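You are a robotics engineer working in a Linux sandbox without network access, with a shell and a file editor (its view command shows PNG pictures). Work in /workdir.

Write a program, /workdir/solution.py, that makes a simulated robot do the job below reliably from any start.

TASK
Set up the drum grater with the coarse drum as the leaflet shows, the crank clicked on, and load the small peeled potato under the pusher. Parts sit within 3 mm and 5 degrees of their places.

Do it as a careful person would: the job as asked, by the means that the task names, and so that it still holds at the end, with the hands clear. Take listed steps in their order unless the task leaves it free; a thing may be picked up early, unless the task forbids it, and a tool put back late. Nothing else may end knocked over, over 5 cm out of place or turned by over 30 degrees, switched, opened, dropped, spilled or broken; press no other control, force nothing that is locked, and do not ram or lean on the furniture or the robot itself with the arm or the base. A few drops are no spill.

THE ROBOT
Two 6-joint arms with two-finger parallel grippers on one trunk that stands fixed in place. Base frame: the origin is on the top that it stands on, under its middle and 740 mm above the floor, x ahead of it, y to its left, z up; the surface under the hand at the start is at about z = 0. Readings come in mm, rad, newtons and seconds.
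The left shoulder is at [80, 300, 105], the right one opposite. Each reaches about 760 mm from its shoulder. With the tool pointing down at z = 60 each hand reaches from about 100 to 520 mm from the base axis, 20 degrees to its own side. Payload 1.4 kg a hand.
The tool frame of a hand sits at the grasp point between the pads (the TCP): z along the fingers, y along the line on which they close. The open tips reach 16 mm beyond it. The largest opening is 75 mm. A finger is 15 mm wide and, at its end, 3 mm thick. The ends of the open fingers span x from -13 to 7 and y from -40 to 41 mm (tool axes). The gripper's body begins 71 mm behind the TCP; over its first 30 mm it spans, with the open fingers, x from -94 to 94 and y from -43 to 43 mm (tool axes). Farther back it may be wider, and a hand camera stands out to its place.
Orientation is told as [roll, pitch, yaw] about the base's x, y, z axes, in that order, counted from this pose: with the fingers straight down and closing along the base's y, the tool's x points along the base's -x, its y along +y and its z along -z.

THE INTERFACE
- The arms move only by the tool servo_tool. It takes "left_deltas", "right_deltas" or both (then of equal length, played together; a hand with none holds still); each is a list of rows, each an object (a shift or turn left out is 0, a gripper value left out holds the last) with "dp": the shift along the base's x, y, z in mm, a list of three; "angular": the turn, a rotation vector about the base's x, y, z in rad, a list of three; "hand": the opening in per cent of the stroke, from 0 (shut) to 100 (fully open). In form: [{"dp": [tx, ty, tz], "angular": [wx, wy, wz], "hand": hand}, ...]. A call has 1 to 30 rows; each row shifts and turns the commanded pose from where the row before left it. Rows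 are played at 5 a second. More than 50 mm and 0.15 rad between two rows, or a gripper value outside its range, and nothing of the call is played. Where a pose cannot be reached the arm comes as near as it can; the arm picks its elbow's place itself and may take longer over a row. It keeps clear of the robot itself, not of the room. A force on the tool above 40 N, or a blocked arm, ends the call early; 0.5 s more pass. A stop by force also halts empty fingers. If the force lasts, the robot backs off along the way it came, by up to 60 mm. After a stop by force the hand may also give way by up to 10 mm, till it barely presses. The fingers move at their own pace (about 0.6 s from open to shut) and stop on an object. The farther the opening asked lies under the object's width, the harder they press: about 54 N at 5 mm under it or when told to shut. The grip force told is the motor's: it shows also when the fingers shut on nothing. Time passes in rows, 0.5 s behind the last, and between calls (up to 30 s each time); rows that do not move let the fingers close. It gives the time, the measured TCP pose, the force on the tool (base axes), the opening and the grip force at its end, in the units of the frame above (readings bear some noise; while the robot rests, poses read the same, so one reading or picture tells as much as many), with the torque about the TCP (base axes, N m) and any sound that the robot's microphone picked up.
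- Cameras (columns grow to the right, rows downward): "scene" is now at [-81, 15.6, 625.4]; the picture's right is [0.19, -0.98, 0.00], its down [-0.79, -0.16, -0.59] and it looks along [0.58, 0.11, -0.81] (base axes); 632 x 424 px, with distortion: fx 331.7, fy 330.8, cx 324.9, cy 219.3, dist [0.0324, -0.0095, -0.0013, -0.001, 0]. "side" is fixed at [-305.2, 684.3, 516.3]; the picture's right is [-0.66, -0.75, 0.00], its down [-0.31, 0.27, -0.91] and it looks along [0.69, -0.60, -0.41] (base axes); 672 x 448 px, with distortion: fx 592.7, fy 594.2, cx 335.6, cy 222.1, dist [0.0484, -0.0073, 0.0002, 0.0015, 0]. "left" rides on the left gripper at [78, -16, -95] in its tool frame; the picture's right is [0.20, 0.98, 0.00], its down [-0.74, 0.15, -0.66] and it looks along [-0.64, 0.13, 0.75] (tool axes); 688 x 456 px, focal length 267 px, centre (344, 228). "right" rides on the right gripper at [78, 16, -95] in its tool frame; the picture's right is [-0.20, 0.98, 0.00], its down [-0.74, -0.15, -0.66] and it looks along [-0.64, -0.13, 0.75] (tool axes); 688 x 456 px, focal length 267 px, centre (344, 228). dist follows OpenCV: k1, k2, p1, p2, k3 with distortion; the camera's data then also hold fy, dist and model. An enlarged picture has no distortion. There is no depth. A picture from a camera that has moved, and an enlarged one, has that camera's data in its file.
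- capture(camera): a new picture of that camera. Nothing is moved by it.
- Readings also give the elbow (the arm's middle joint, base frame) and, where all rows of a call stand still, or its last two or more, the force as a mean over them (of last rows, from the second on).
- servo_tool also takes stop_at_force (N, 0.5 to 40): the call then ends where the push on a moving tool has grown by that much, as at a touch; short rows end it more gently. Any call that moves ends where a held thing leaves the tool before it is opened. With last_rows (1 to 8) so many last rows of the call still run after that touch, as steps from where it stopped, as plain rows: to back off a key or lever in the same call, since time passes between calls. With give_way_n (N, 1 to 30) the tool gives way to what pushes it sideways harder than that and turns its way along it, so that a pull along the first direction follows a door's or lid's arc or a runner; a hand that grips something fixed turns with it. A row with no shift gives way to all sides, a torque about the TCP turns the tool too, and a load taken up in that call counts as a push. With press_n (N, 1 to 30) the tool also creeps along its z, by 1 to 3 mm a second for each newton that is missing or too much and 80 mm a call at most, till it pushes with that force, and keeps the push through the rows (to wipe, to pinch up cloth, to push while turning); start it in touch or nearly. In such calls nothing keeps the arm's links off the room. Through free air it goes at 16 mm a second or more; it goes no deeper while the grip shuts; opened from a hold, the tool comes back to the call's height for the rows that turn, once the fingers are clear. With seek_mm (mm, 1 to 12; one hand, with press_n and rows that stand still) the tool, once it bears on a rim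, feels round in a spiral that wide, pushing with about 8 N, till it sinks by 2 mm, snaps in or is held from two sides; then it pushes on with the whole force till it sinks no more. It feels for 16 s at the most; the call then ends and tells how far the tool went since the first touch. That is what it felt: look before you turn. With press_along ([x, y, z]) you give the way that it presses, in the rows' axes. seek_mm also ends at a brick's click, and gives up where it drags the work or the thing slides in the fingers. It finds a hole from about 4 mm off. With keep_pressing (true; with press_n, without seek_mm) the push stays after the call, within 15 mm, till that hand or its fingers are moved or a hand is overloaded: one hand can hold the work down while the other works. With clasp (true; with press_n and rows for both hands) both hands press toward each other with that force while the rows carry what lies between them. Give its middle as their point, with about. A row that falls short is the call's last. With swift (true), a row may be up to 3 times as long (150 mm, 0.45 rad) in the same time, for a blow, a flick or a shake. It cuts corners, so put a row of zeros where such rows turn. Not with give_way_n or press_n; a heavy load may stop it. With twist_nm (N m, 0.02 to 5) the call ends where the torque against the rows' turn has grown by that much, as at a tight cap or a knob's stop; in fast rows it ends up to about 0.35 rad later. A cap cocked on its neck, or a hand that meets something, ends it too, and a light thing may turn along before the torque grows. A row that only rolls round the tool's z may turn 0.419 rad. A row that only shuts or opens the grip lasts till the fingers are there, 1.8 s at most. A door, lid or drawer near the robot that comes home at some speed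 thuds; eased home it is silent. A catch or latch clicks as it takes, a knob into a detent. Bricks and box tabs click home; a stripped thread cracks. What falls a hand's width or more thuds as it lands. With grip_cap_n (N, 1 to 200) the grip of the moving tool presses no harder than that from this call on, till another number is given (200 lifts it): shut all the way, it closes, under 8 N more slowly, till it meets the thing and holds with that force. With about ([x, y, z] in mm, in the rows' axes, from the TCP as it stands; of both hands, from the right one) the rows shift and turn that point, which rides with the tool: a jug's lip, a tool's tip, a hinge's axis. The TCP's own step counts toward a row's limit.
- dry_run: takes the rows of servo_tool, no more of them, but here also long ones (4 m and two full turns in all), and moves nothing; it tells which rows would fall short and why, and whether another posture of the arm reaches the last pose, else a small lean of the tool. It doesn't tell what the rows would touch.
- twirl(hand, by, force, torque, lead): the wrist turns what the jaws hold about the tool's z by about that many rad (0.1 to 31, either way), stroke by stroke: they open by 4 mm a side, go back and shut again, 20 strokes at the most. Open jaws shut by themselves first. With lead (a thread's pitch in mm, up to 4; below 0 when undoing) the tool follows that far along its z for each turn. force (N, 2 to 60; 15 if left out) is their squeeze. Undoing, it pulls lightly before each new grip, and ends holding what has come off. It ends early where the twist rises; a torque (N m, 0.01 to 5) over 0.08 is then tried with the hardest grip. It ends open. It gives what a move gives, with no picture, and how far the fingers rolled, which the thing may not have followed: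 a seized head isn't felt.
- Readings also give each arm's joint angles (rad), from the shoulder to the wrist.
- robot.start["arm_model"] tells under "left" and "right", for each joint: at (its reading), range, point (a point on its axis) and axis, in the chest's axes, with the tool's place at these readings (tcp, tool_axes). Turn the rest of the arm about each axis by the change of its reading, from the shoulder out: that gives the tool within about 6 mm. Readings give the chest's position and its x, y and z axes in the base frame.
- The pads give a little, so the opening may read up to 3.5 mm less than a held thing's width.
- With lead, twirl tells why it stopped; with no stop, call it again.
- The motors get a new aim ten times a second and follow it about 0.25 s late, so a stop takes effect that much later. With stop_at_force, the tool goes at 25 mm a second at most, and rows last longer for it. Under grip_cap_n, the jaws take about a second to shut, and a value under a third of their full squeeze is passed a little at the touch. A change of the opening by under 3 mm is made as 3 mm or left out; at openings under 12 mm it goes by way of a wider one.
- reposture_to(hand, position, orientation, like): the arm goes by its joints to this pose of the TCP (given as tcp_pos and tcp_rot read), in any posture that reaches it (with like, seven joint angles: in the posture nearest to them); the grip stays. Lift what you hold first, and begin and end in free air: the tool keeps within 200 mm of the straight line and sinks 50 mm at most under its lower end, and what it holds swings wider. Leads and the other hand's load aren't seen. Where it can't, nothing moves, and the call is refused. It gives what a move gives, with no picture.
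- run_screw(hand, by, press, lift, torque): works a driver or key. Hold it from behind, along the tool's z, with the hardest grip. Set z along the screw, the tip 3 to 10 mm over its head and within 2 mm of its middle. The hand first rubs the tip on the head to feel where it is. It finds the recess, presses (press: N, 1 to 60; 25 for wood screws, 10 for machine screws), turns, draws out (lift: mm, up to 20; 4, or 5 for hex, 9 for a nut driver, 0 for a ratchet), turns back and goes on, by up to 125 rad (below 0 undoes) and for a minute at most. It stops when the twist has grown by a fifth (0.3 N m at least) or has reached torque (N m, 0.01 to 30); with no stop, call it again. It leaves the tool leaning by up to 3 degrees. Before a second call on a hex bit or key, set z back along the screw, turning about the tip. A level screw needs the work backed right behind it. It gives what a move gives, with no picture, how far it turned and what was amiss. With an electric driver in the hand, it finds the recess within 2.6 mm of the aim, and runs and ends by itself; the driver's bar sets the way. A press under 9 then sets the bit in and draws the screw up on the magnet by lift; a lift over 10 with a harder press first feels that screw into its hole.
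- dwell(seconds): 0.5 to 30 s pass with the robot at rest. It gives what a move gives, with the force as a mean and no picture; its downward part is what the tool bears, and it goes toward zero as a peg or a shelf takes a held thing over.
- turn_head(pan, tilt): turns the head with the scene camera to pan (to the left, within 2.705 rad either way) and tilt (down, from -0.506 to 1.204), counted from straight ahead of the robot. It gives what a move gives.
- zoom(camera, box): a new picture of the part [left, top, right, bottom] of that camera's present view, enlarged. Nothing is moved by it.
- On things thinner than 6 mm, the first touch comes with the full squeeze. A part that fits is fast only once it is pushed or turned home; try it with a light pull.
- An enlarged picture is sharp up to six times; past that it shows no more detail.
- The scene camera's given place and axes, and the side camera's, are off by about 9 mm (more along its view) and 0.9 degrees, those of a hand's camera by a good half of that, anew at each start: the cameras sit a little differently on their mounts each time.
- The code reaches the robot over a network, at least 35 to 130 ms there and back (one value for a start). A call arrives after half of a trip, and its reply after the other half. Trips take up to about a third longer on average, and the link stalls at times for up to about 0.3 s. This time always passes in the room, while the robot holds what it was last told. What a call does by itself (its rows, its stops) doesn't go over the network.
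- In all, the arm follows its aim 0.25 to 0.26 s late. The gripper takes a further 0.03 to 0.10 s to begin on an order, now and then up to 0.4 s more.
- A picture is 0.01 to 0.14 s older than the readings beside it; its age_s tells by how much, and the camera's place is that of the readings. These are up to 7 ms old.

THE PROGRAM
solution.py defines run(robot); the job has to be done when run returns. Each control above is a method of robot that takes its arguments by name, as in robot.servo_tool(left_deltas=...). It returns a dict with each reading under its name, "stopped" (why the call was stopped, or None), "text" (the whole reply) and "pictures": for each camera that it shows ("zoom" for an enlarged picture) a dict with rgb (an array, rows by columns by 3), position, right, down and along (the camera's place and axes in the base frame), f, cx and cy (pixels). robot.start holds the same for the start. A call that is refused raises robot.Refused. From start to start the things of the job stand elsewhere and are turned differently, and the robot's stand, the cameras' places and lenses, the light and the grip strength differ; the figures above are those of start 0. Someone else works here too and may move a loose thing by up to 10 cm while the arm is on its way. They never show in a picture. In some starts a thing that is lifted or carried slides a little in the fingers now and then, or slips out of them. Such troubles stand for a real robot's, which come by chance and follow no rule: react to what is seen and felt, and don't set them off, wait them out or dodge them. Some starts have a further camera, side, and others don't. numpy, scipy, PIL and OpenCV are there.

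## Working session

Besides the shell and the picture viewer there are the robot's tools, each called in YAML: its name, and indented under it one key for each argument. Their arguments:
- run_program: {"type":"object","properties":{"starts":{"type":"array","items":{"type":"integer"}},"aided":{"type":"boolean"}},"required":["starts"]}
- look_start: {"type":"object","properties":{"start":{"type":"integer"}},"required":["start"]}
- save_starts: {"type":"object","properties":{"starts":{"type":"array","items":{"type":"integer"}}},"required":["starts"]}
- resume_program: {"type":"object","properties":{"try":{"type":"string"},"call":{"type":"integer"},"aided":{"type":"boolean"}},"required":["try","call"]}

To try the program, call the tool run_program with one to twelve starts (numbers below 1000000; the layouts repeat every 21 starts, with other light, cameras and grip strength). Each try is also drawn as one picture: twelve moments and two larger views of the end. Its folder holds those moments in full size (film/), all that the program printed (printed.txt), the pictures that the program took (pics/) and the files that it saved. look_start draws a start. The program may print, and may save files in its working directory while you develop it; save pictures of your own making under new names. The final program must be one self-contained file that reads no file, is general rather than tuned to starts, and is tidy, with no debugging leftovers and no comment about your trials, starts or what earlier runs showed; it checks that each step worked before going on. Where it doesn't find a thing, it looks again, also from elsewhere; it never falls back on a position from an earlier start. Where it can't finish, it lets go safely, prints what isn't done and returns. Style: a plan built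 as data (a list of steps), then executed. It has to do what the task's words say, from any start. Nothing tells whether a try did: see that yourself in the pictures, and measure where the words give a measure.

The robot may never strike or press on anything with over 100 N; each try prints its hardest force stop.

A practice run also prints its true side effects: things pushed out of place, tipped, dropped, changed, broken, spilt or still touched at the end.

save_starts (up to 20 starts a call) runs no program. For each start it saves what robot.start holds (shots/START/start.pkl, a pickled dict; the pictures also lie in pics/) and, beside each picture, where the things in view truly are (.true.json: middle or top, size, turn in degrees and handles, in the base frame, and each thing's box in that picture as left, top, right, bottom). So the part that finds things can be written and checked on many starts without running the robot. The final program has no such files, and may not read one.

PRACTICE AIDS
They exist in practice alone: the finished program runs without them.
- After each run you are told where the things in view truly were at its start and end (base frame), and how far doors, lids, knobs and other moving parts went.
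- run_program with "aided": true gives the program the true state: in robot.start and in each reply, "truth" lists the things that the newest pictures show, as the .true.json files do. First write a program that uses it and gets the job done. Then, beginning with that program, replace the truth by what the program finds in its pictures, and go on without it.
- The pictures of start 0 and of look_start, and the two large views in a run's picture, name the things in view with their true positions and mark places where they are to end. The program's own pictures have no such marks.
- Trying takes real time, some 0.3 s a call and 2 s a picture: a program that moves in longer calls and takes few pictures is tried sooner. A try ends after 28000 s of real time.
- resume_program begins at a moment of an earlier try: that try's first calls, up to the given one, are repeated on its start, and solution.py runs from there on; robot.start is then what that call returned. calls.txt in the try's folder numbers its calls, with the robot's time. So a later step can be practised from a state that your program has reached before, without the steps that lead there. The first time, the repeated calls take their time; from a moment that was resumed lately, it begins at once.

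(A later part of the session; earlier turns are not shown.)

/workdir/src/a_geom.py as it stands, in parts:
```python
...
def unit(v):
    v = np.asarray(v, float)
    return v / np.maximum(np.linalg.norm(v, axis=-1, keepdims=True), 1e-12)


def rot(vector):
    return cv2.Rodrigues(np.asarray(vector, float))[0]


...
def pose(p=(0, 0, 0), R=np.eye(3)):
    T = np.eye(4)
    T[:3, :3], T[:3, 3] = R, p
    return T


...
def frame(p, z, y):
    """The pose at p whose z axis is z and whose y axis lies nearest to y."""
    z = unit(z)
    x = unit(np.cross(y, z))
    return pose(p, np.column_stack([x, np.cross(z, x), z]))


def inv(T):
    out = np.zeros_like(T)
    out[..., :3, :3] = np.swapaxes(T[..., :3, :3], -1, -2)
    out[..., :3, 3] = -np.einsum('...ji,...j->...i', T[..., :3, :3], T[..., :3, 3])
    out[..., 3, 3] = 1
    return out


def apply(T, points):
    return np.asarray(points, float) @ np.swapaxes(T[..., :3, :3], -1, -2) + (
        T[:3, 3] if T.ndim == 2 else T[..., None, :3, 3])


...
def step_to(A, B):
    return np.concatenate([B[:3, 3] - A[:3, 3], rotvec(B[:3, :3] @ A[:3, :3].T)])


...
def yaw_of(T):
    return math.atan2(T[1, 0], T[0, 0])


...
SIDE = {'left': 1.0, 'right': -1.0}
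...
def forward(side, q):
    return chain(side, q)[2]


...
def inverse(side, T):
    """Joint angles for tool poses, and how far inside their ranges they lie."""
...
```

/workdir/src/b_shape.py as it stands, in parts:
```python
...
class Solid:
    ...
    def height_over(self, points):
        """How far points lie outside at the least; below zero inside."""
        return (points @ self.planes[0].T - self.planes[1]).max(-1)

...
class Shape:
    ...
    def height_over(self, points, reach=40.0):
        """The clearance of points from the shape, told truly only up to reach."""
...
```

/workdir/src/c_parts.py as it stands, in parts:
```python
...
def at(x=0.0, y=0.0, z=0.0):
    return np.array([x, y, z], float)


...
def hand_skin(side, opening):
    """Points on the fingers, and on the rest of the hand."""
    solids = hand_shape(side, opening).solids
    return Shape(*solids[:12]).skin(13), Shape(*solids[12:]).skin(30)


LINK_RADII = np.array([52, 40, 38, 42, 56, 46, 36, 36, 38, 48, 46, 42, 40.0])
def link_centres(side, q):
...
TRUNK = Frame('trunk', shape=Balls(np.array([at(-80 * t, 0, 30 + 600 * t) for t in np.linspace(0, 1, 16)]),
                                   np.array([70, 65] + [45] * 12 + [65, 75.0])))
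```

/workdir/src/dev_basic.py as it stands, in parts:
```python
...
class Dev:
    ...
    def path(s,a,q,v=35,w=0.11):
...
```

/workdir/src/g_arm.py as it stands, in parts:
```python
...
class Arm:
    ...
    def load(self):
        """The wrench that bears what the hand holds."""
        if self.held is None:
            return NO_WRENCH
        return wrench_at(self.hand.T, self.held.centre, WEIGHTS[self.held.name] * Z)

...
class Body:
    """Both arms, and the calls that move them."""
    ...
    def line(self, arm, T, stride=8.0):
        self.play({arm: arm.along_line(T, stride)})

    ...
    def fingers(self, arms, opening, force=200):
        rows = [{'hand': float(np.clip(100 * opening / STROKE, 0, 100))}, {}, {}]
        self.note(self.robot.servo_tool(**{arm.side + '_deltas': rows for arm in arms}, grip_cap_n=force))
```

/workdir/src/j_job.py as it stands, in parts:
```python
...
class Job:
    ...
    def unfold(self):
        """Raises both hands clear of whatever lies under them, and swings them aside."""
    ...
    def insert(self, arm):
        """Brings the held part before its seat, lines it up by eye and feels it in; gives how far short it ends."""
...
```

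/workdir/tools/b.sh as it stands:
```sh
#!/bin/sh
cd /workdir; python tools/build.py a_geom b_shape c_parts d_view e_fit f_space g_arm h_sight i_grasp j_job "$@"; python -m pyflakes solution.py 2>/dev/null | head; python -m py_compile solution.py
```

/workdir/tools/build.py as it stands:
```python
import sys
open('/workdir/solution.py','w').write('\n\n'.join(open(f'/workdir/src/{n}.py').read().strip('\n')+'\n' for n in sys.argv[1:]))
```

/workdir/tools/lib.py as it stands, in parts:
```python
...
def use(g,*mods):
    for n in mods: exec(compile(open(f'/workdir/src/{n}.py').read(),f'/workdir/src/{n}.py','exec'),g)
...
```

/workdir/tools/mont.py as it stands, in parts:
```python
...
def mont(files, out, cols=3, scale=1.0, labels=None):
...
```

View /workdir/runs/015_start0/film.png

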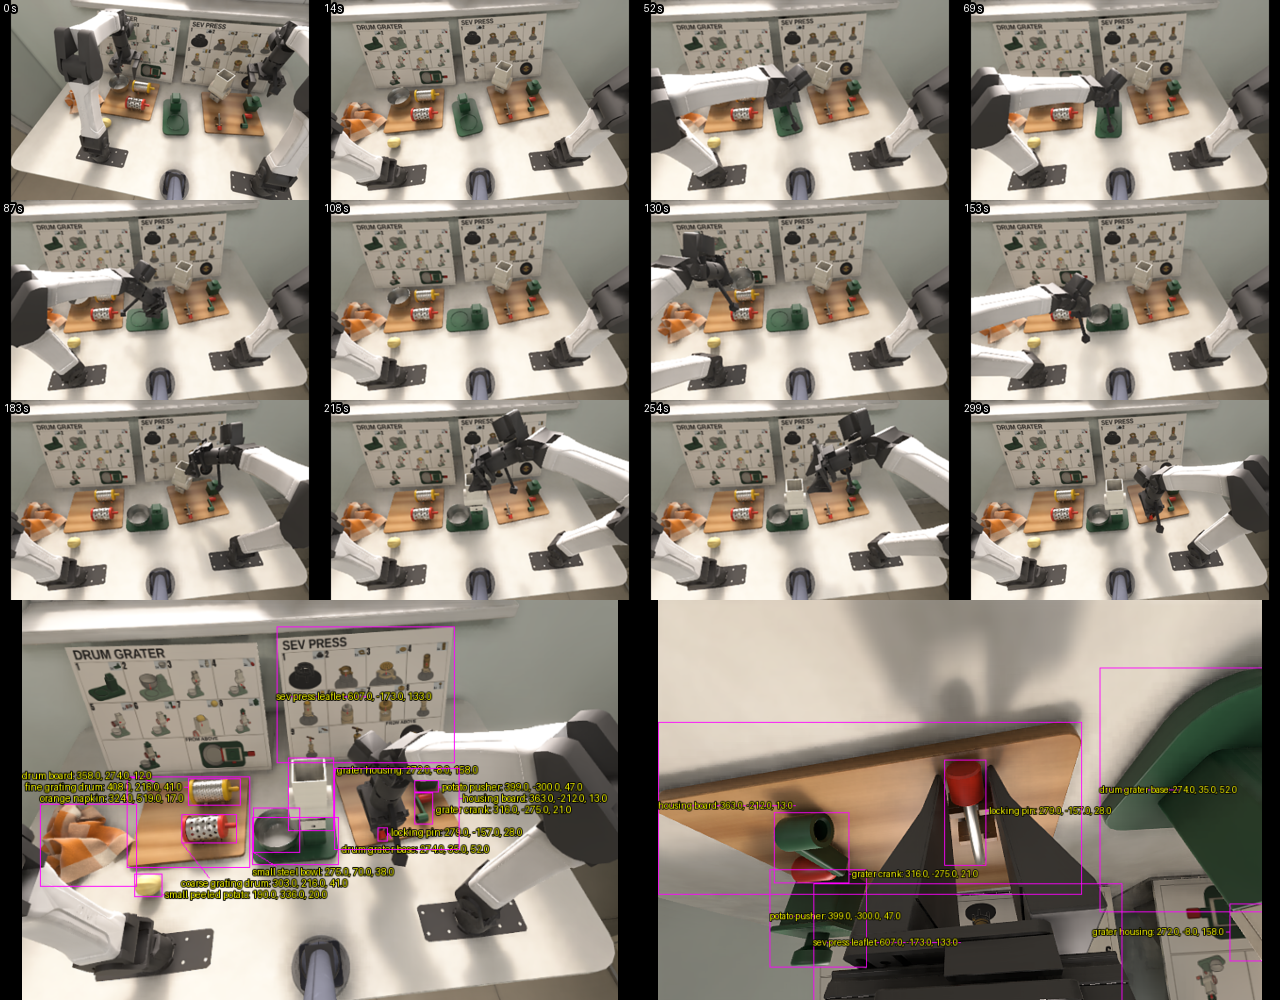

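```bash
cd /workdir; cat tools/mont.py; tail -3 runs/015_start0/calls.txt | cut -c1-600; ls runs/015_start0 | head -30; python tools/mont.py view/a.png 2 1 runs/015_start0/v031_right.jpg runs/015_start0/v033_right.jpg runs/015_start0/v034_right.jpg runs/015_start0/v034_scene.jpg
```

```text
import sys, cv2, numpy as np
def mont(files, out, cols=3, scale=1.0, labels=None):
    ims=[cv2.imread(f) if isinstance(f,str) else f for f in files]
    h=max(i.shape[0] for i in ims); w=max(i.shape[1] for i in ims)
    rows=(len(ims)+cols-1)//cols
    M=np.zeros((rows*h,cols*w,3),np.uint8)
    for k,i in enumerate(ims):
        r,c=divmod(k,cols); i=i.copy()
        lab = labels[k] if labels else (files[k][-28:] if isinstance(files[k],str) else str(k))
        cv2.putText(i,lab,(4,16),cv2.FONT_HERSHEY_SIMPLEX,0.5,(0,255,255),1,cv2.LINE_AA)
        M[r*h:r*h+i.shape[0],c*w:c*w+i.shape[1]]=i
    if scale!=1: M=cv2.resize(M,None,fx=scale,fy=scale,interpolation=cv2.INTER_AREA if scale<1 else cv2.INTER_CUBIC)
    cv2.imwrite(out,M)
if __name__=='__main__':
    mont(sys.argv[4:],sys.argv[1],int(sys.argv[2]),float(sys.argv[3]))
247 297.2 s zoom
248 297.2 s zoom
249 299.0 s servo_tool
calls.txt
film
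film.png
log.txt
pics
printed.txt
solution.py
state002.pkl
state003.pkl
state004.pkl
state005.pkl
state006.pkl
state007.pkl
state008.pkl
state009.pkl
state010.pkl
state011.pkl
state012.pkl
state013.pkl
state014.pkl
state015.pkl
state016.pkl
state017.pkl
state018.pkl
state019.pkl
state020.pkl
state021.pkl
state022.pkl
state023.pkl
state024.pkl
```

View /workdir/view/a.png

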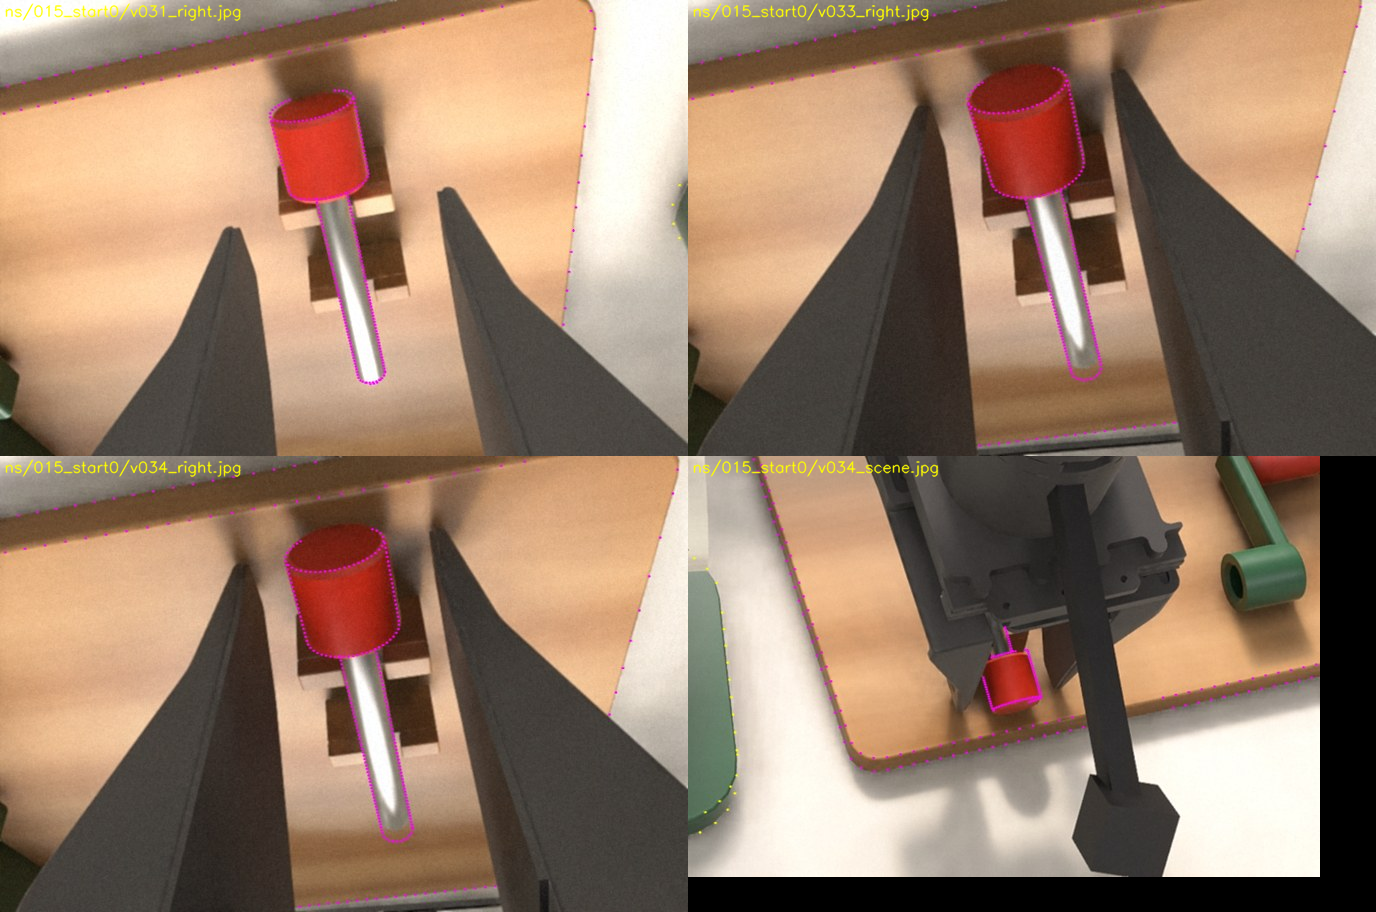

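```bash
cd /workdir; ls runs/015_start0/pics | tail -24; cat tools/lib.py; grep -n "zoom" runs/015_start0/calls.txt | tail -10; cat runs/015_start0/pics/$(ls runs/015_start0/pics | grep json | tail -1)
```

```text
224_zoom.json
224_zoom.png
225_zoom.json
225_zoom.png
248_zoom.json
248_zoom.png
249_zoom.json
249_zoom.png
256_zoom.json
256_zoom.png
257_zoom.json
257_zoom.png
259_zoom.json
259_zoom.png
260_zoom.json
260_zoom.png
269_zoom.json
269_zoom.png
270_zoom.json
270_zoom.png
278_zoom.json
278_zoom.png
279_zoom.json
279_zoom.png
import sys,os,time
sys.path.insert(0,'/workdir/tools')
def source(*mods):
    return '\n\n'.join(open(f'/workdir/src/{n}.py').read() for n in mods)
def use(g,*mods):
    for n in mods: exec(compile(open(f'/workdir/src/{n}.py').read(),f'/workdir/src/{n}.py','exec'),g)
SURVEYS=['013_start%d'%k for k in (0,1,2,24,4,5,6,28,8,9,10,11)]+['014_start%d'%k for k in (12,15,16,17)]
219:219 254.4 s zoom
220:220 254.5 s zoom
226:226 281.7 s zoom
227:227 281.8 s zoom
229:229 283.7 s zoom
230:230 283.8 s zoom
238:238 291.1 s zoom
239:239 291.2 s zoom
247:247 297.2 s zoom
248:248 297.2 s zoom
{"position": [-80.4, -8.0, 624.9], "right": [-0.1005, -0.9949, 0.0001], "down": [-0.8091, 0.0817, -0.582], "along": [0.579, -0.0586, -0.8132], "f": 1964.1, "cx": -9.8, "cy": 49.1, "age_s": 0.034}
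```

```bash
cd /workdir; cut -c1-260 runs/015_start1/log.txt | head -70
```

```text
[13 12s 14r] mounts [array([-7.2,  4.1,  4.5,  0.2,  0.3,  0.2]), array([-3.7,  2.4,  2.2,  0.1, -0.4,  0.2])]
[13 12s 14r] take_stock 
  [24 13s 46r] survey 1 missing [] [('bas', [211, -136, 52]), ('fin', [358, 67, 40]), ('hou', [376, -327, 87]), ('bow', [358, 197, 32]), ('dru', [255, 69, 37]), ('pus', [355, -475, 46]), ('pot', [173, 69, 21]), ('cra', [245, -434, 19]), ('pin', [231, -310, 31]
[24 13s 46r] set_base
  [29 53s 75r] look 2 l:boa76,boa81,bas61 | bas 3.9/3.4 boa 16.8/3.4
  [31 53s 78r] look 3 l:boa82,boa75,bas56 s:bas77 | bas 1.5/0.6
  [37 57s 82r] look 4 l:boa83,boa75,bas59 s:bas77 | bas 0.9/0.3
  [42 62s 88r] look 5 l:boa73,boa79,bas68 s:boa75,bas74 | bas 2.1/0.4
  . [ 6.  2. -0.][   1.    0. -114.] [13.  4.  1.][   2.    0. -154.] [18.  7.  2.][   4.    1. -126.] [ 5.  1. -0.][   4.    1. -229.] [-7. -2. -2.][   4.    1. -326.] [-10.   2.  -3.][   3.    1. -530.] [-9.  8. -2.][   3.    2. -639.] [-12.   6.  -2.][   2.
  [58 86s 127r] let_go left
  [63 92s 133r] look 6 l:boa77,bas81 s:boa62,bas59 | bas 2.3/0.8
[65 103s 142r] fit bowl
  . [0.9 0.9 0.9]
  [65 103s 142r] pick left bowl grip([48.  0. 36.] w2 back57)
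    [69 113s 150r] look 7 l:boa55,bow77 s:boa73,bow77 | bow 3.8/1.4
    [76 118s 155r] look 8 l:boa59,bow78 s:boa72,bow78 | bow 0.5/0.2
    [84 125s 163r] look 9 l:boa54,bow78 s:boa77,bow75 | bow 1.5/0.3
    [91 129s 168r] look 10 l:boa53,bow78 s:boa74,bow75 | bow 0.3/0.1
    [95 134s 176r] look 11 l:boa83,boa69,bow80 s:bow67 | bow 2.8/2.1
  [95 134s 176r] insert left
    [100 143s 189r] look 12 l:boa72,bas61,bow68 s:boa64,boa78,bas60,bow65 | bow 0.2/0.1 bas 2.2/0.4
    [105 146s 195r] look 13 l:boa62,bas63,bow67 s:boa62,bas57,bow67 | bow 0.1/0.0 bas 0.4/0.1
    . off 0.6 0.2
    [114 152s 204r] look 14 l:boa64,bas68,bow68 s:boa62,bas56,bow65 | bow 0.1/0.0 bas 0.8/0.2
    . off 0.9 0.1
    [118 154s 208r] look 15 l:boa66,bas68,bow69 s:boa62,bas56,bow66 | bow 0.1/0.0 bas 0.7/0.2
    . off 0.6 0.2 13.6/0/0 9.3/0/-0 8.2/1/2 5.6/1/4 5.3/2/6 5.1/3/8 5.1/3/7 left 0.1
  [125 162s 219r] let_go left base
  [130 167s 225r] look 16 l:boa68,boa50,bas61,bow75 s:boa62,bas54,bow64 | bow 0.7/0.2 bas 0.6/0.2
  . miss 1.1 1.2 0.4
[132 177s 231r] fit housing
  . [1.1 1.1 0.9]
  [132 177s 235r] pick left housing grip([  0.   0. 140.] w54 back67)
    [138 196s 249r] look 17 l:hou72 | hou 6.3/1.9 boa 5.0/0.5
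    [140 196s 251r] look 18 l:hou77 s:boa68,hou76 | hou 4.9/1.8
    [146 200s 256r] look 19 l:hou79 s:boa65,hou78 | hou 2.4/0.5
    [155 209s 263r] look 20 l:hou71 s:hou70 | hou 3.7/1.0
    [161 212s 267r] look 21 l:hou67 s:hou68 | hou 1.2/0.2
    [165 216s 274r] look 22 l:hou65 s:hou70 | hou 0.3/0.1
  [165 216s 274r] insert left
    [169 221s 282r] look 23 l:hou70 s:boa82,boa74,bas64,hou73,bow67 | hou 0.3/0.2 bas 3.7/1.0
    [178 228s 291r] look 24 l:hou72 s:boa80,boa79,bas65,hou74,bow66 | hou 0.1/0.1 bas 0.9/0.2
    . off 1.8 0.4
    [183 230s 296r] look 25 l:hou74 s:boa80,boa81,bas65,hou72,bow65 | hou 0.0/0.0 bas 1.6/0.3
    . off 1.2 0.4
    [191 236s 303r] look 26 l:hou73 s:boa80,boa80,bas65,hou72,bow65 | hou 0.0/0.0 bas 0.9/0.1
    . off 0.5 0.1 33.5/0/-1 26.4/0/-0 21.8/0/-0 17.0/0/0 11.0/0/-0 5.4/0/0 3.3/0/0 3.3/1/1 3.0/2/3 2.8/3/5 2.4/4/5 1.8/5/4 1.6/7/9 left -4.7
  [204 250s 323r] let_go left base
  [209 255s 330r] look 27 l:hou85 s:boa79,boa82,bas64,hou80,bow61 | hou 3.3/1.6 bas 2.9/0.4
  . miss -1.0 1.0 0.2
[211 266s 337r] fit pin
  . [ 2.1  2.3 16.2]
  [211 266s 343r] pick right pin grip([9. 0. 0.] w18 back48)
    . <<214 right hand out of reach, approached as far as the arm can: row 10 (row 10: the arm would meet the robot's body; short by 10.0 mm and 0.035 rad)>>
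    [214 279s 351r] TROUBLE a move ended early: right hand out of reach, approached as far as the arm can: row 10 (row 10: the arm would meet the robot's body; short by 10.0 mm and 0.035 rad)
  [214 279s 351r] TROUBLE a move ended early: right hand out of reach, approached as far as the arm can: row 10 (row 10: the arm would meet the robot's body; short by 10.0 mm and 0.035 rad)
[214 279s 351r] Traceback (most recent call last):
  File "solution.py", line 2080, in run
    job.fit('bowl'); job.fit('housing'); job.fit('pin'); job.push_home('pin',7); job.fit('drum'); job.push_home('drum',7)
                                         ~~~~~~~^^^^^^^
  File "solution.py", line 2034, in g
    try: return f(self,*a,**k)
                ~^^^^^^^^^^^^^
  File "solution.py", line 1989, in fit
    arm = self.fetch(name)
  File "solution.py", line 1833, in fetch
    self.pick(arm, thing, grip)
    ~~~~~~~~~^^^^^^^^^^^^^^^^^^
  File "solution.py", line 2034, in g
    try: return f(self,*a,**k)
```

```bash
cd /workdir; cat > tools/crop.py <<'E'
import sys,cv2,numpy as np
# crop.py out scale file x0 y0 x1 y1 [file x0 y0 x1 y1 ...] with pixel grid labels
out,scale=sys.argv[1],float(sys.argv[2]); a=sys.argv[3:]; ims=[]
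for k in range(0,len(a),5):
    im=cv2.imread(a[k]); x0,y0,x1,y1=map(int,a[k+1:k+5])
    c=cv2.resize(im[y0:y1,x0:x1],None,fx=scale,fy=scale,interpolation=cv2.INTER_CUBIC)
    c=np.clip(255*(c/255.)**0.6,0,255).astype(np.uint8)
    for x in range(-(-x0//20)*20,x1,20):
        cv2.line(c,(int((x-x0+.5)*scale),0),(int((x-x0+.5)*scale),8),(255,255,0),1); cv2.putText(c,str(x),(int((x-x0)*scale)-12,20),0,0.4,(255,255,0),1)
    for y in range(-(-y0//20)*20,y1,20):
        cv2.line(c,(0,int((y-y0+.5)*scale)),(8,int((y-y0+.5)*scale)),(255,255,0),1); cv2.putText(c,str(y),(10,int((y-y0)*scale)+6),0,0.4,(255,255,0),1)
    ims.append(c)
h=max(i.shape[0] for i in ims)
cv2.imwrite(out,np.hstack([np.pad(i,((0,h-i.shape[0]),(0,4),(0,0))) for i in ims]))
E
P=runs/015_start0/pics; python tools/crop.py view/a.png 3 $P/256_zoom.png 250 70 440 400 $P/257_zoom.png 200 80 440 400; ls runs/007_start0 runs/009* | head -40
```

```text
runs/007_start0:
calls.txt
film
film.png
pics
printed.txt
shots.pkl
solution.py

runs/009_start11:
calls.txt
film
film.png
pics
printed.txt
shots.pkl
solution.py

runs/009_start17:
calls.txt
film
film.png
pics
printed.txt
shots.pkl
solution.py

runs/009_start24:
calls.txt
film
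film.png
pics
printed.txt
shots.pkl
solution.py
```

View /workdir/view/a.png

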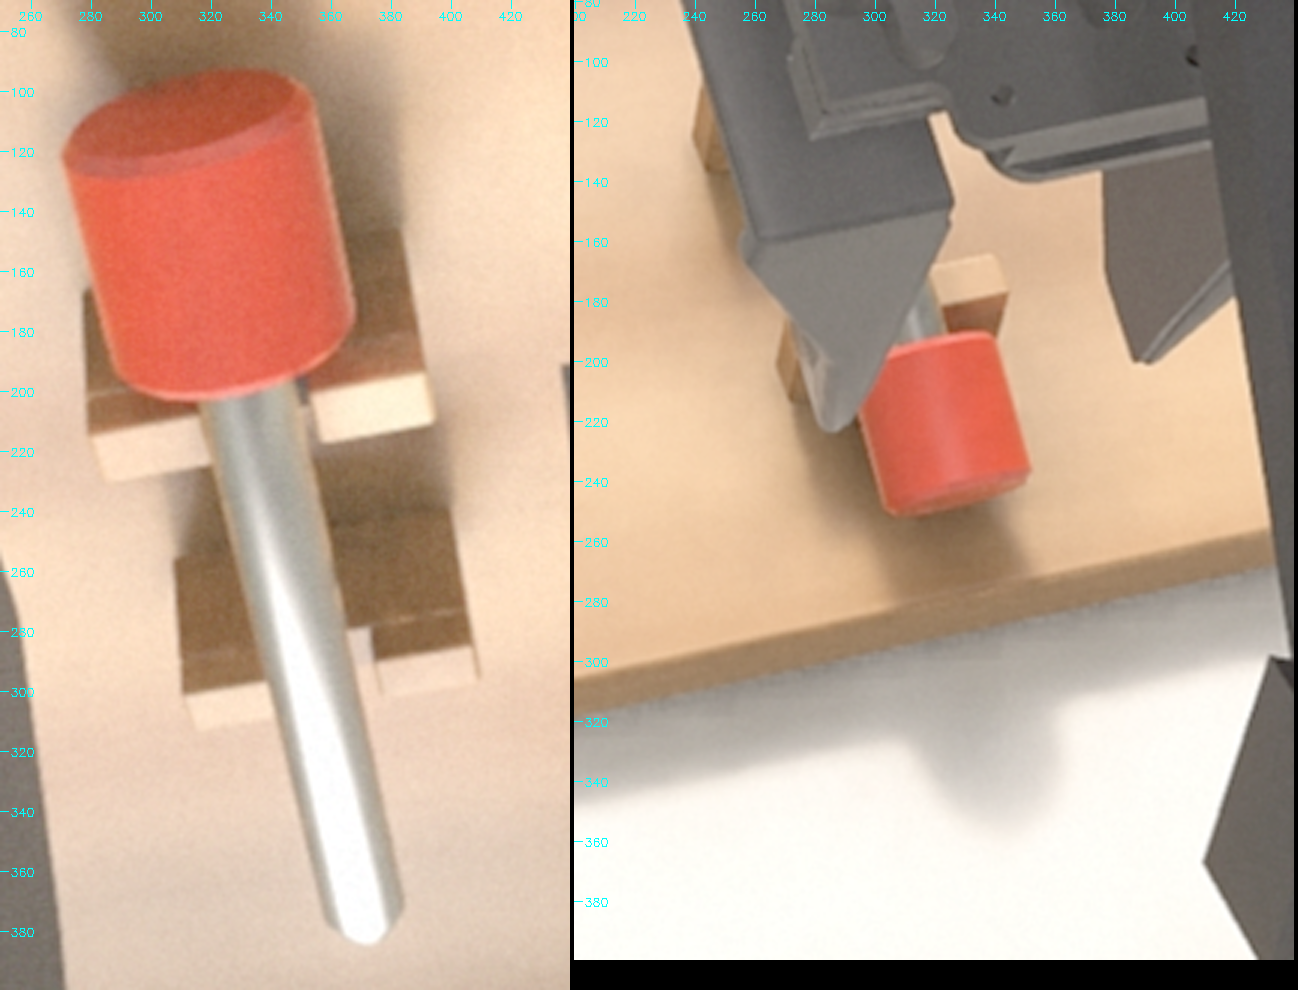

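```bash
cd /workdir; cat > tools/tri.py <<'E'
import sys,json,pickle; sys.path.insert(0,'/workdir/tools')
from lib import *; use(globals(),'a_geom','b_shape','c_parts')
np.set_printoptions(precision=1,suppress=True)
d='runs/015_start0/'; S=pickle.load(open(d+'state031.pkl','rb')); J=json.load(open(d+'pics/256_zoom.json'))
C=S['arms']['right'][2]; pin=[t for t in S['things'] if t[0]=='pin'][0][1]
ax=pin[:3,0]; print('pin',pin[:3,3],ax,np.degrees(np.arcsin(ax[2])))
H=pose(pin[:3,3]*[1,1,0],rot(math.atan2(ax[1],ax[0])*Z))
def ray(p): return C[:3,:3]@np.array([(p[0]+.5-J['cx'])/J['f'],(p[1]+.5-J['cy'])/J['f'],1])
def onz(p,z): r=ray(p); return apply(inv(H),C[:3,3]+r*(z-C[2,3])/r[2])
for p in [(384,146),(277,167),(400,239),(307,256)]: print(p,onz(p,10))
for z in (24,26,28,30):
  print(z,[onz(p,z) for p in [(392,194),(395,210),(280,215),(408,284),(410,296),(311,301)]])
for b in S['things']:
  if b[0]=='board': print(apply(inv(b[1]),pin[:3,3]),np.degrees(yaw_of(b[1])))
E
python tools/tri.py
```

```text
pin [ 247.  -160.1   17.1] [0.9 0.1 0.4] 21.33218285545465
(384, 146) [21.5 13.4 10. ]
(277, 167) [ 21.4 -12.6  10. ]
(400, 239) [55.5 13.3 10. ]
(307, 256) [ 55.5 -12.7  10. ]
24 [array([23.5, 13.4, 24. ]), array([28.8, 13.4, 24. ]), array([ 23.4, -12.8,  24. ]), array([57.7, 13.4, 24. ]), array([63.1, 13.3, 24. ]), array([ 57.7, -12.8,  24. ])]
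26 [array([21.4, 13.4, 26. ]), array([26.7, 13.4, 26. ]), array([ 21.3, -12.3,  26. ]), array([55.1, 13.4, 26. ]), array([60.4, 13.3, 26. ]), array([ 55.1, -12.4,  26. ])]
28 [array([19.4, 13.4, 28. ]), array([24.6, 13.5, 28. ]), array([ 19.3, -11.8,  28. ]), array([52.4, 13.4, 28. ]), array([57.7, 13.4, 28. ]), array([ 52.5, -11.9,  28. ])]
30 [array([17.3, 13.4, 30. ]), array([22.4, 13.5, 30. ]), array([ 17.2, -11.4,  30. ]), array([49.8, 13.4, 30. ]), array([54.9, 13.4, 30. ]), array([ 49.8, -11.5,  30. ])]
[ 64.7 106.2  17.1] 97.24998739981159
[-434.1  109.7   17.1] 89.93728678750789
```

```bash
cd /workdir; cat tools/data.py; python - <<'E'
import sys; sys.path.insert(0,'tools')
from data import *
import cv2
from mont import mont
ims=[];lab=[]
for r in ['007_start0','009_start11']:
    S=load(r)
    for i,s in enumerate(S):
        print(r,i,{k:(v if isinstance(v,(str,int,float)) else '') for k,v in s.items()} if isinstance(s,dict) else type(s)) if i<3 else None
E
```

```text
import pickle, cv2, numpy as np
def load(run):
    import glob
    f=glob.glob(f'/workdir/runs/{run}/**/shots.pkl',recursive=True)[0]
    D=pickle.load(open(f,'rb'))
    for s in D['shots']:
        s['pic']['rgb']=cv2.imdecode(s['pic'].pop('png'),1)
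    return D
007_start0 0 <class 'str'>
007_start0 1 <class 'str'>
007_start0 2 <class 'str'>
009_start11 0 <class 'str'>
009_start11 1 <class 'str'>
009_start11 2 <class 'str'>
```

```bash
cd /workdir; python - <<'E'
import sys; sys.path.insert(0,'tools')
from data import *
import cv2
from mont import mont
ims=[];lab=[]
for r in ['007_start0','009_start11','009_start17']:
    S=load(r)['shots']
    print(r,[(i,s.get('tag'),s.get('camera')) for i,s in enumerate(S) if 'drum' in str(s.get('tag'))][:14], list(S[0].keys()))
    for i,s in enumerate(S):
        if 'drum' in str(s.get('tag')) and 'coarse' in str(s.get('tag')): ims.append(s['pic']['rgb']); lab.append('%s %d'%(r,i))
print(len(ims))
if ims: mont(ims[:6],'view/a.png',3,0.7,lab)
E
```

```text
007_start0 [(1, 'drum grater base', None), (4, 'coarse grating drum', None), (12, 'drum grater base', None), (15, 'coarse grating drum', None)] ['tag', 'cam', 'pic', 'read', 'cmd']
009_start11 [(1, 'drum grater base', None), (4, 'coarse grating drum', None), (10, 'drum grater leaflet', None), (19, 'drum grater base', None), (21, 'drum grater base', None), (23, 'drum grater base', None), (25, 'coarse grating drum', None), (27, 'coarse grating drum', None), (29, 'coarse grating drum', None), (37, 'drum grater base', None), (39, 'drum grater base', None), (41, 'drum grater base', None)] ['tag', 'cam', 'pic', 'read', 'cmd']
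009_start17 [(1, 'drum grater base', None), (4, 'coarse grating drum', None), (10, 'drum grater leaflet', None), (19, 'drum grater base', None), (21, 'drum grater base', None), (23, 'drum grater base', None), (25, 'coarse grating drum', None), (27, 'coarse grating drum', None), (29, 'coarse grating drum', None), (37, 'drum grater base', None), (39, 'drum grater base', None), (41, 'drum grater base', None)] ['tag', 'cam', 'pic', 'read', 'cmd']
10
```

View /workdir/view/a.png

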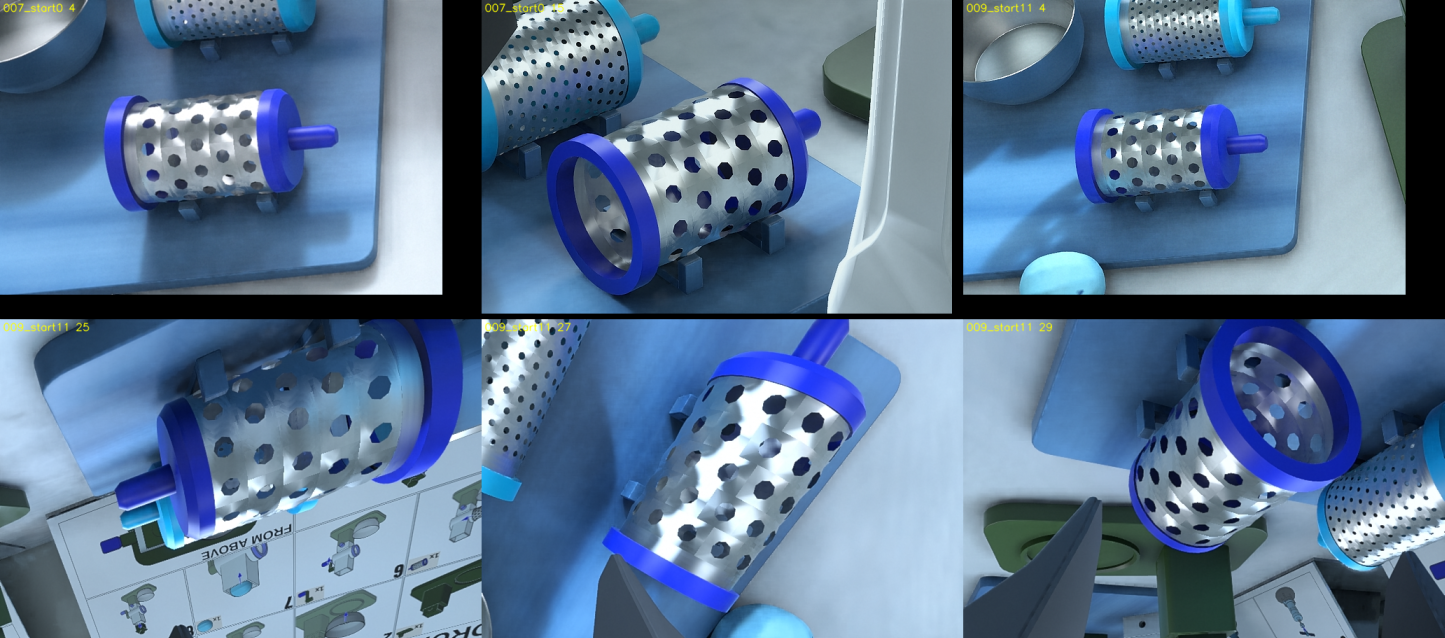

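View /workdir/runs/015_start1/film.png

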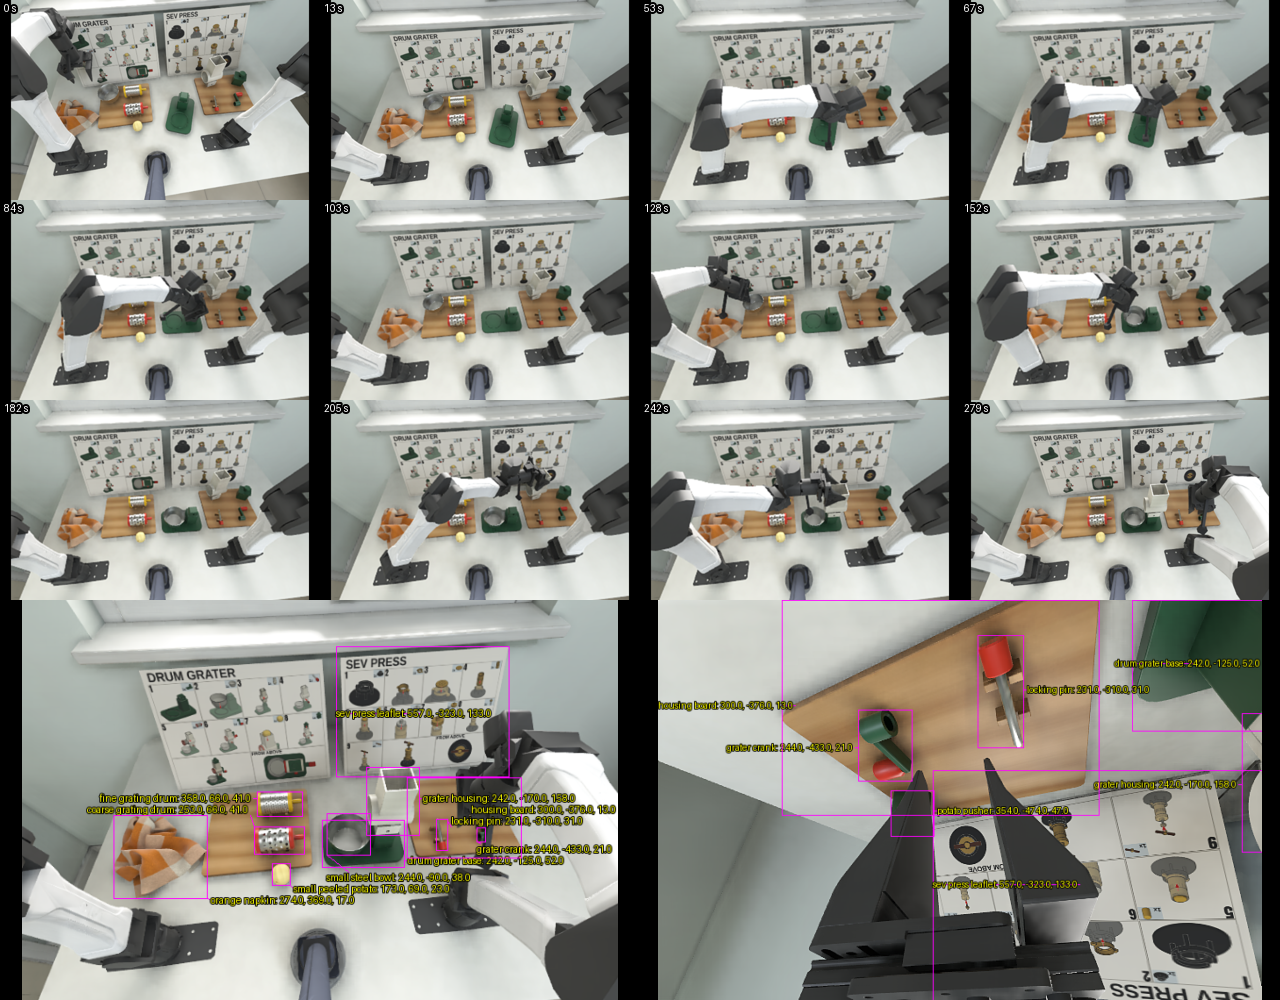

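```bash
cd /workdir; grep -rn "dry_run" src/dev_*.py | head; grep -h "meet" -r runs/*/printed.txt | cut -c1-250 | sort | uniq | head -10; cat tools/t8.py
```

```text
<run_path>.Trouble: a move ended early: right hand out of reach, approached as far as the arm can: row 10 (row 10: the arm would meet the robot's body; short by 10.0 mm and 0.035 rad)
from lib import *
import pickle
use(globals(),'a_geom','b_shape','c_parts','d_view','e_fit','f_space','g_arm','h_sight','i_grasp')
def world(n):
    th=[Frame(k,T,SHAPES[k]) for k,T in pickle.load(open('/workdir/view/things_%s.pkl'%n,'rb'))]
    fixed=[TRUNK]+[Frame(s+' plate',pose(column(s)*[1,1,0]),SHAPES['plate']) for s in SIDE]
    return th,fixed
def describe(side,H):
    q,room=inverse(side,H)
    return 'z%s x%s room %.2f'%(np.round(H[:3,2],1),np.round(H[:3,0],1),room)
if __name__=='__main__':
  for n,bx in itertools.product(sys.argv[1].split(','),map(float,sys.argv[2:])):
    th,fixed=world(n); get=lambda k:[t for t in th if t.name==k][0]
    y=np.mean([t.T[1,3] for t in th if t.name=='board'])
    get('base').local=pose((bx,y,0),rot(-Z*math.pi/2)); short=[]
    for name,seat in SEATS.items():
        if not any(t.name==name for t in th): continue
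        thing=get(name); P=get(seat.on).T; t0=time.time(); line=''
        for leg in range(4):
            obs={s:[t for t in th if t is not thing]+fixed for s in SIDE}
            try: side,g,start,rest=choose(thing,P,obs,lambda:[at(*thing.centre[:2],np.round(apply(thing.T,thing.shape.corners)[:,2].min(),-1)),at(120,150),at(120,-150)])
            except Trouble as e: line+=str(e); short.append(name+' NONE'); break
            short.append(('%s '%name[:3] if leg==0 else '>')+side[0]+('%.1f'%(LOG[-1][1]+LOG[-1][2]) if rest is None else '%.1f'%LOG[-1][1]))
            line+=' %s %s w%d %s cost %s'%(side,np.round(g.point),g.width,describe(side,start@g.local),np.round(LOG[-1],1))
            if rest is None:
                ends,extra,back=goals(name,P); c=prospects(side,name,[g],ends,back,obs[side])[:,0]+extra
                line+='\n        -> '+describe(side,ends[c.argmin()]@g.local)+' extra %.1f'%extra[c.argmin()]; break
            thing.local=rest; line+='\n        rest at %s'%np.round(thing.centre)
        thing.local=P@seat.local
        if os.environ.get('V'): print('  ',name,line,'%.1fs'%(time.time()-t0))
    print(n,bx,round(y),' '.join(short),flush=True)
```

```bash
cd /workdir; cat > src/dev_e7.py <<'E'
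import pickle
def run(robot):
    job=Job.__new__(Job); job.body=Body(robot); job.arms=job.body.arms
    class S: 
        def calibrate_hands(s): pass
    job.sight=S(); job.unfold()
    job.body.fingers(list(job.arms.values()),40)
    rng=np.random.default_rng(int(abs(robot.start['left_tcp_pos'][2]*10))); out=[]
    for n in range(500):
        arm=job.arms['right' if n%4 else 'left']; m=-SIDE[arm.side]
        while True:
            p=at(rng.uniform(-20,330),m*rng.uniform(-480,80),rng.uniform(15,260))
            z=unit(-Z+rng.normal(0,0.55,3)); T=frame(p,z,unit(rng.normal(size=3)))
            q,room=inverse(arm.side,T)
            if room<0.08: continue
            pts=apply(T,np.concatenate(hand_skin(arm.side,40))); L=link_centres(arm.side,q)
            own=(np.linalg.norm(pts[:,None]-L[None,:5],axis=-1)-LINK_RADII[:5]).min()
            tr=min(TRUNK.shape.height_over(pts,200).min(),(TRUNK.shape.height_over(L,200)-LINK_RADII).min())
            if min(own,tr)<25 and pts[:,2].min()>0: break
        mid=np.array([q[0],0.0,1.3,0.9,q[4],q[5]]) if n%3 else np.array([0.3*m*q[0],0.0,1.3,0.9,q[4],q[5]])
        qs=np.vstack([np.linspace(arm.aim,mid,11)[1:],np.linspace(mid,q,21)[1:]])
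        rows=[]; last=forward(arm.side,arm.aim)
        for k in qs:
            T=forward(arm.side,k); s=step_to(last,T); last=T
            rows.append({'dp':s[:3].tolist(),'angular':s[3:].tolist()})
        try: r=robot.dry_run(**{arm.side+'_deltas':rows})['text']
        except robot.Refused as e: r='REFUSED '+str(e)
        out.append((arm.side,qs,r))
        if n<6: print(r[:500])
    pickle.dump(out,open('dry.pkl','wb'))
E
tools/b.sh dev_e7
```

```text
(no output)
```

run_program:
  starts: [0]

```text
start 0: the program ran to its end; ended at 46 s after 503 calls; force stops 0; side effects: none; picture: runs/016_start0/film.png
truly, at the start (base frame, mm): drum grater base middle [289.0, 38.0, 52.0], turned 10.0 degrees; small steel bowl middle [406.0, 346.0, 35.0], turned -90.0 degrees; grater housing middle [433.0, -146.0, 88.0], turned -128.0 degrees; locking pin middle [282.0, -155.0, 31.0], turned -79.0 degrees; coarse grating drum middle [303.0, 216.0, 41.0], turned 91.0 degrees; small peeled potato middle [190.0, 336.0, 20.0], turned 83.0 degrees; potato pusher middle [398.0, -300.0, 47.0], turned -83.0 degrees; grater crank middle [315.0, -275.0, 21.0], turned 7.0 degrees; fine grating drum middle [408.0, 216.0, 41.0], turned 91.0 degrees; drum board middle [358.0, 274.0, 12.0], turned -90.0 degrees; housing board middle [361.0, -211.0, 13.0], turned -83.0 degrees; drum grater leaflet middle [602.0, 294.0, 133.0], turned -93.0 degrees; sev press leaflet middle [607.0, -173.0, 133.0], turned -90.0 degrees; orange napkin middle [324.0, 519.0, 17.0], its own corners [[425.0, 587.0, 1.0], [378.0, 512.0, 1.0], [258.0, 430.0, 1.0], [213.0, 533.0, 1.0]], 28% lying open
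truly, at the end (base frame, mm): drum grater base middle [289.0, 38.0, 52.0], turned 10.0 degrees; small steel bowl middle [406.0, 346.0, 35.0], turned -90.0 degrees; grater housing middle [433.0, -146.0, 88.0], turned -128.0 degrees; locking pin middle [282.0, -155.0, 31.0], turned -79.0 degrees; coarse grating drum middle [303.0, 216.0, 41.0], turned 91.0 degrees; small peeled potato middle [190.0, 336.0, 20.0], turned 83.0 degrees; potato pusher middle [398.0, -300.0, 47.0], turned -83.0 degrees; grater crank middle [315.0, -275.0, 21.0], turned 7.0 degrees; orange napkin middle [324.0, 519.0, 17.0], its own corners [[425.0, 587.0, 1.0], [378.0, 512.0, 1.0], [258.0, 430.0, 1.0], [213.0, 533.0, 1.0]], 28% lying open
left hand would fall short: row 28, 29, 30 (row 28: the arm would meet the robot's body; short by 5.0 mm and 0.035 rad; no clear posture reaches the last pose from here)
every row is in reach
right hand would fall short: row 10, 11, 12, 13, 14, 15, 16, 17, 18, 19, 20, 21, 22, 23, 24, 25, 26, 27, 28, 29, 30 (row 10: the arm would meet the robot's body; short by 15.0 mm and 0.052 rad; no clear posture reaches the last pose from here)
right hand would fall short: row 24, 25, 26, 27, 28, 29, 30 (row 24: the arm would meet the robot's body; short by 17.0 mm and 0.07 rad; no clear posture reaches the last pose from here)
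left hand would fall short: row 9, 10, 11, 12, 13, 14, 15, 16, 17, 18, 19, 20, 21, 22, 23, 24, 25, 26, 27, 28, 29, 30 (row 9: the arm would meet the robot's body; short by 38.0 mm and 0.07 rad; no clear posture reaches the last pose from here)
every row is in reach
```

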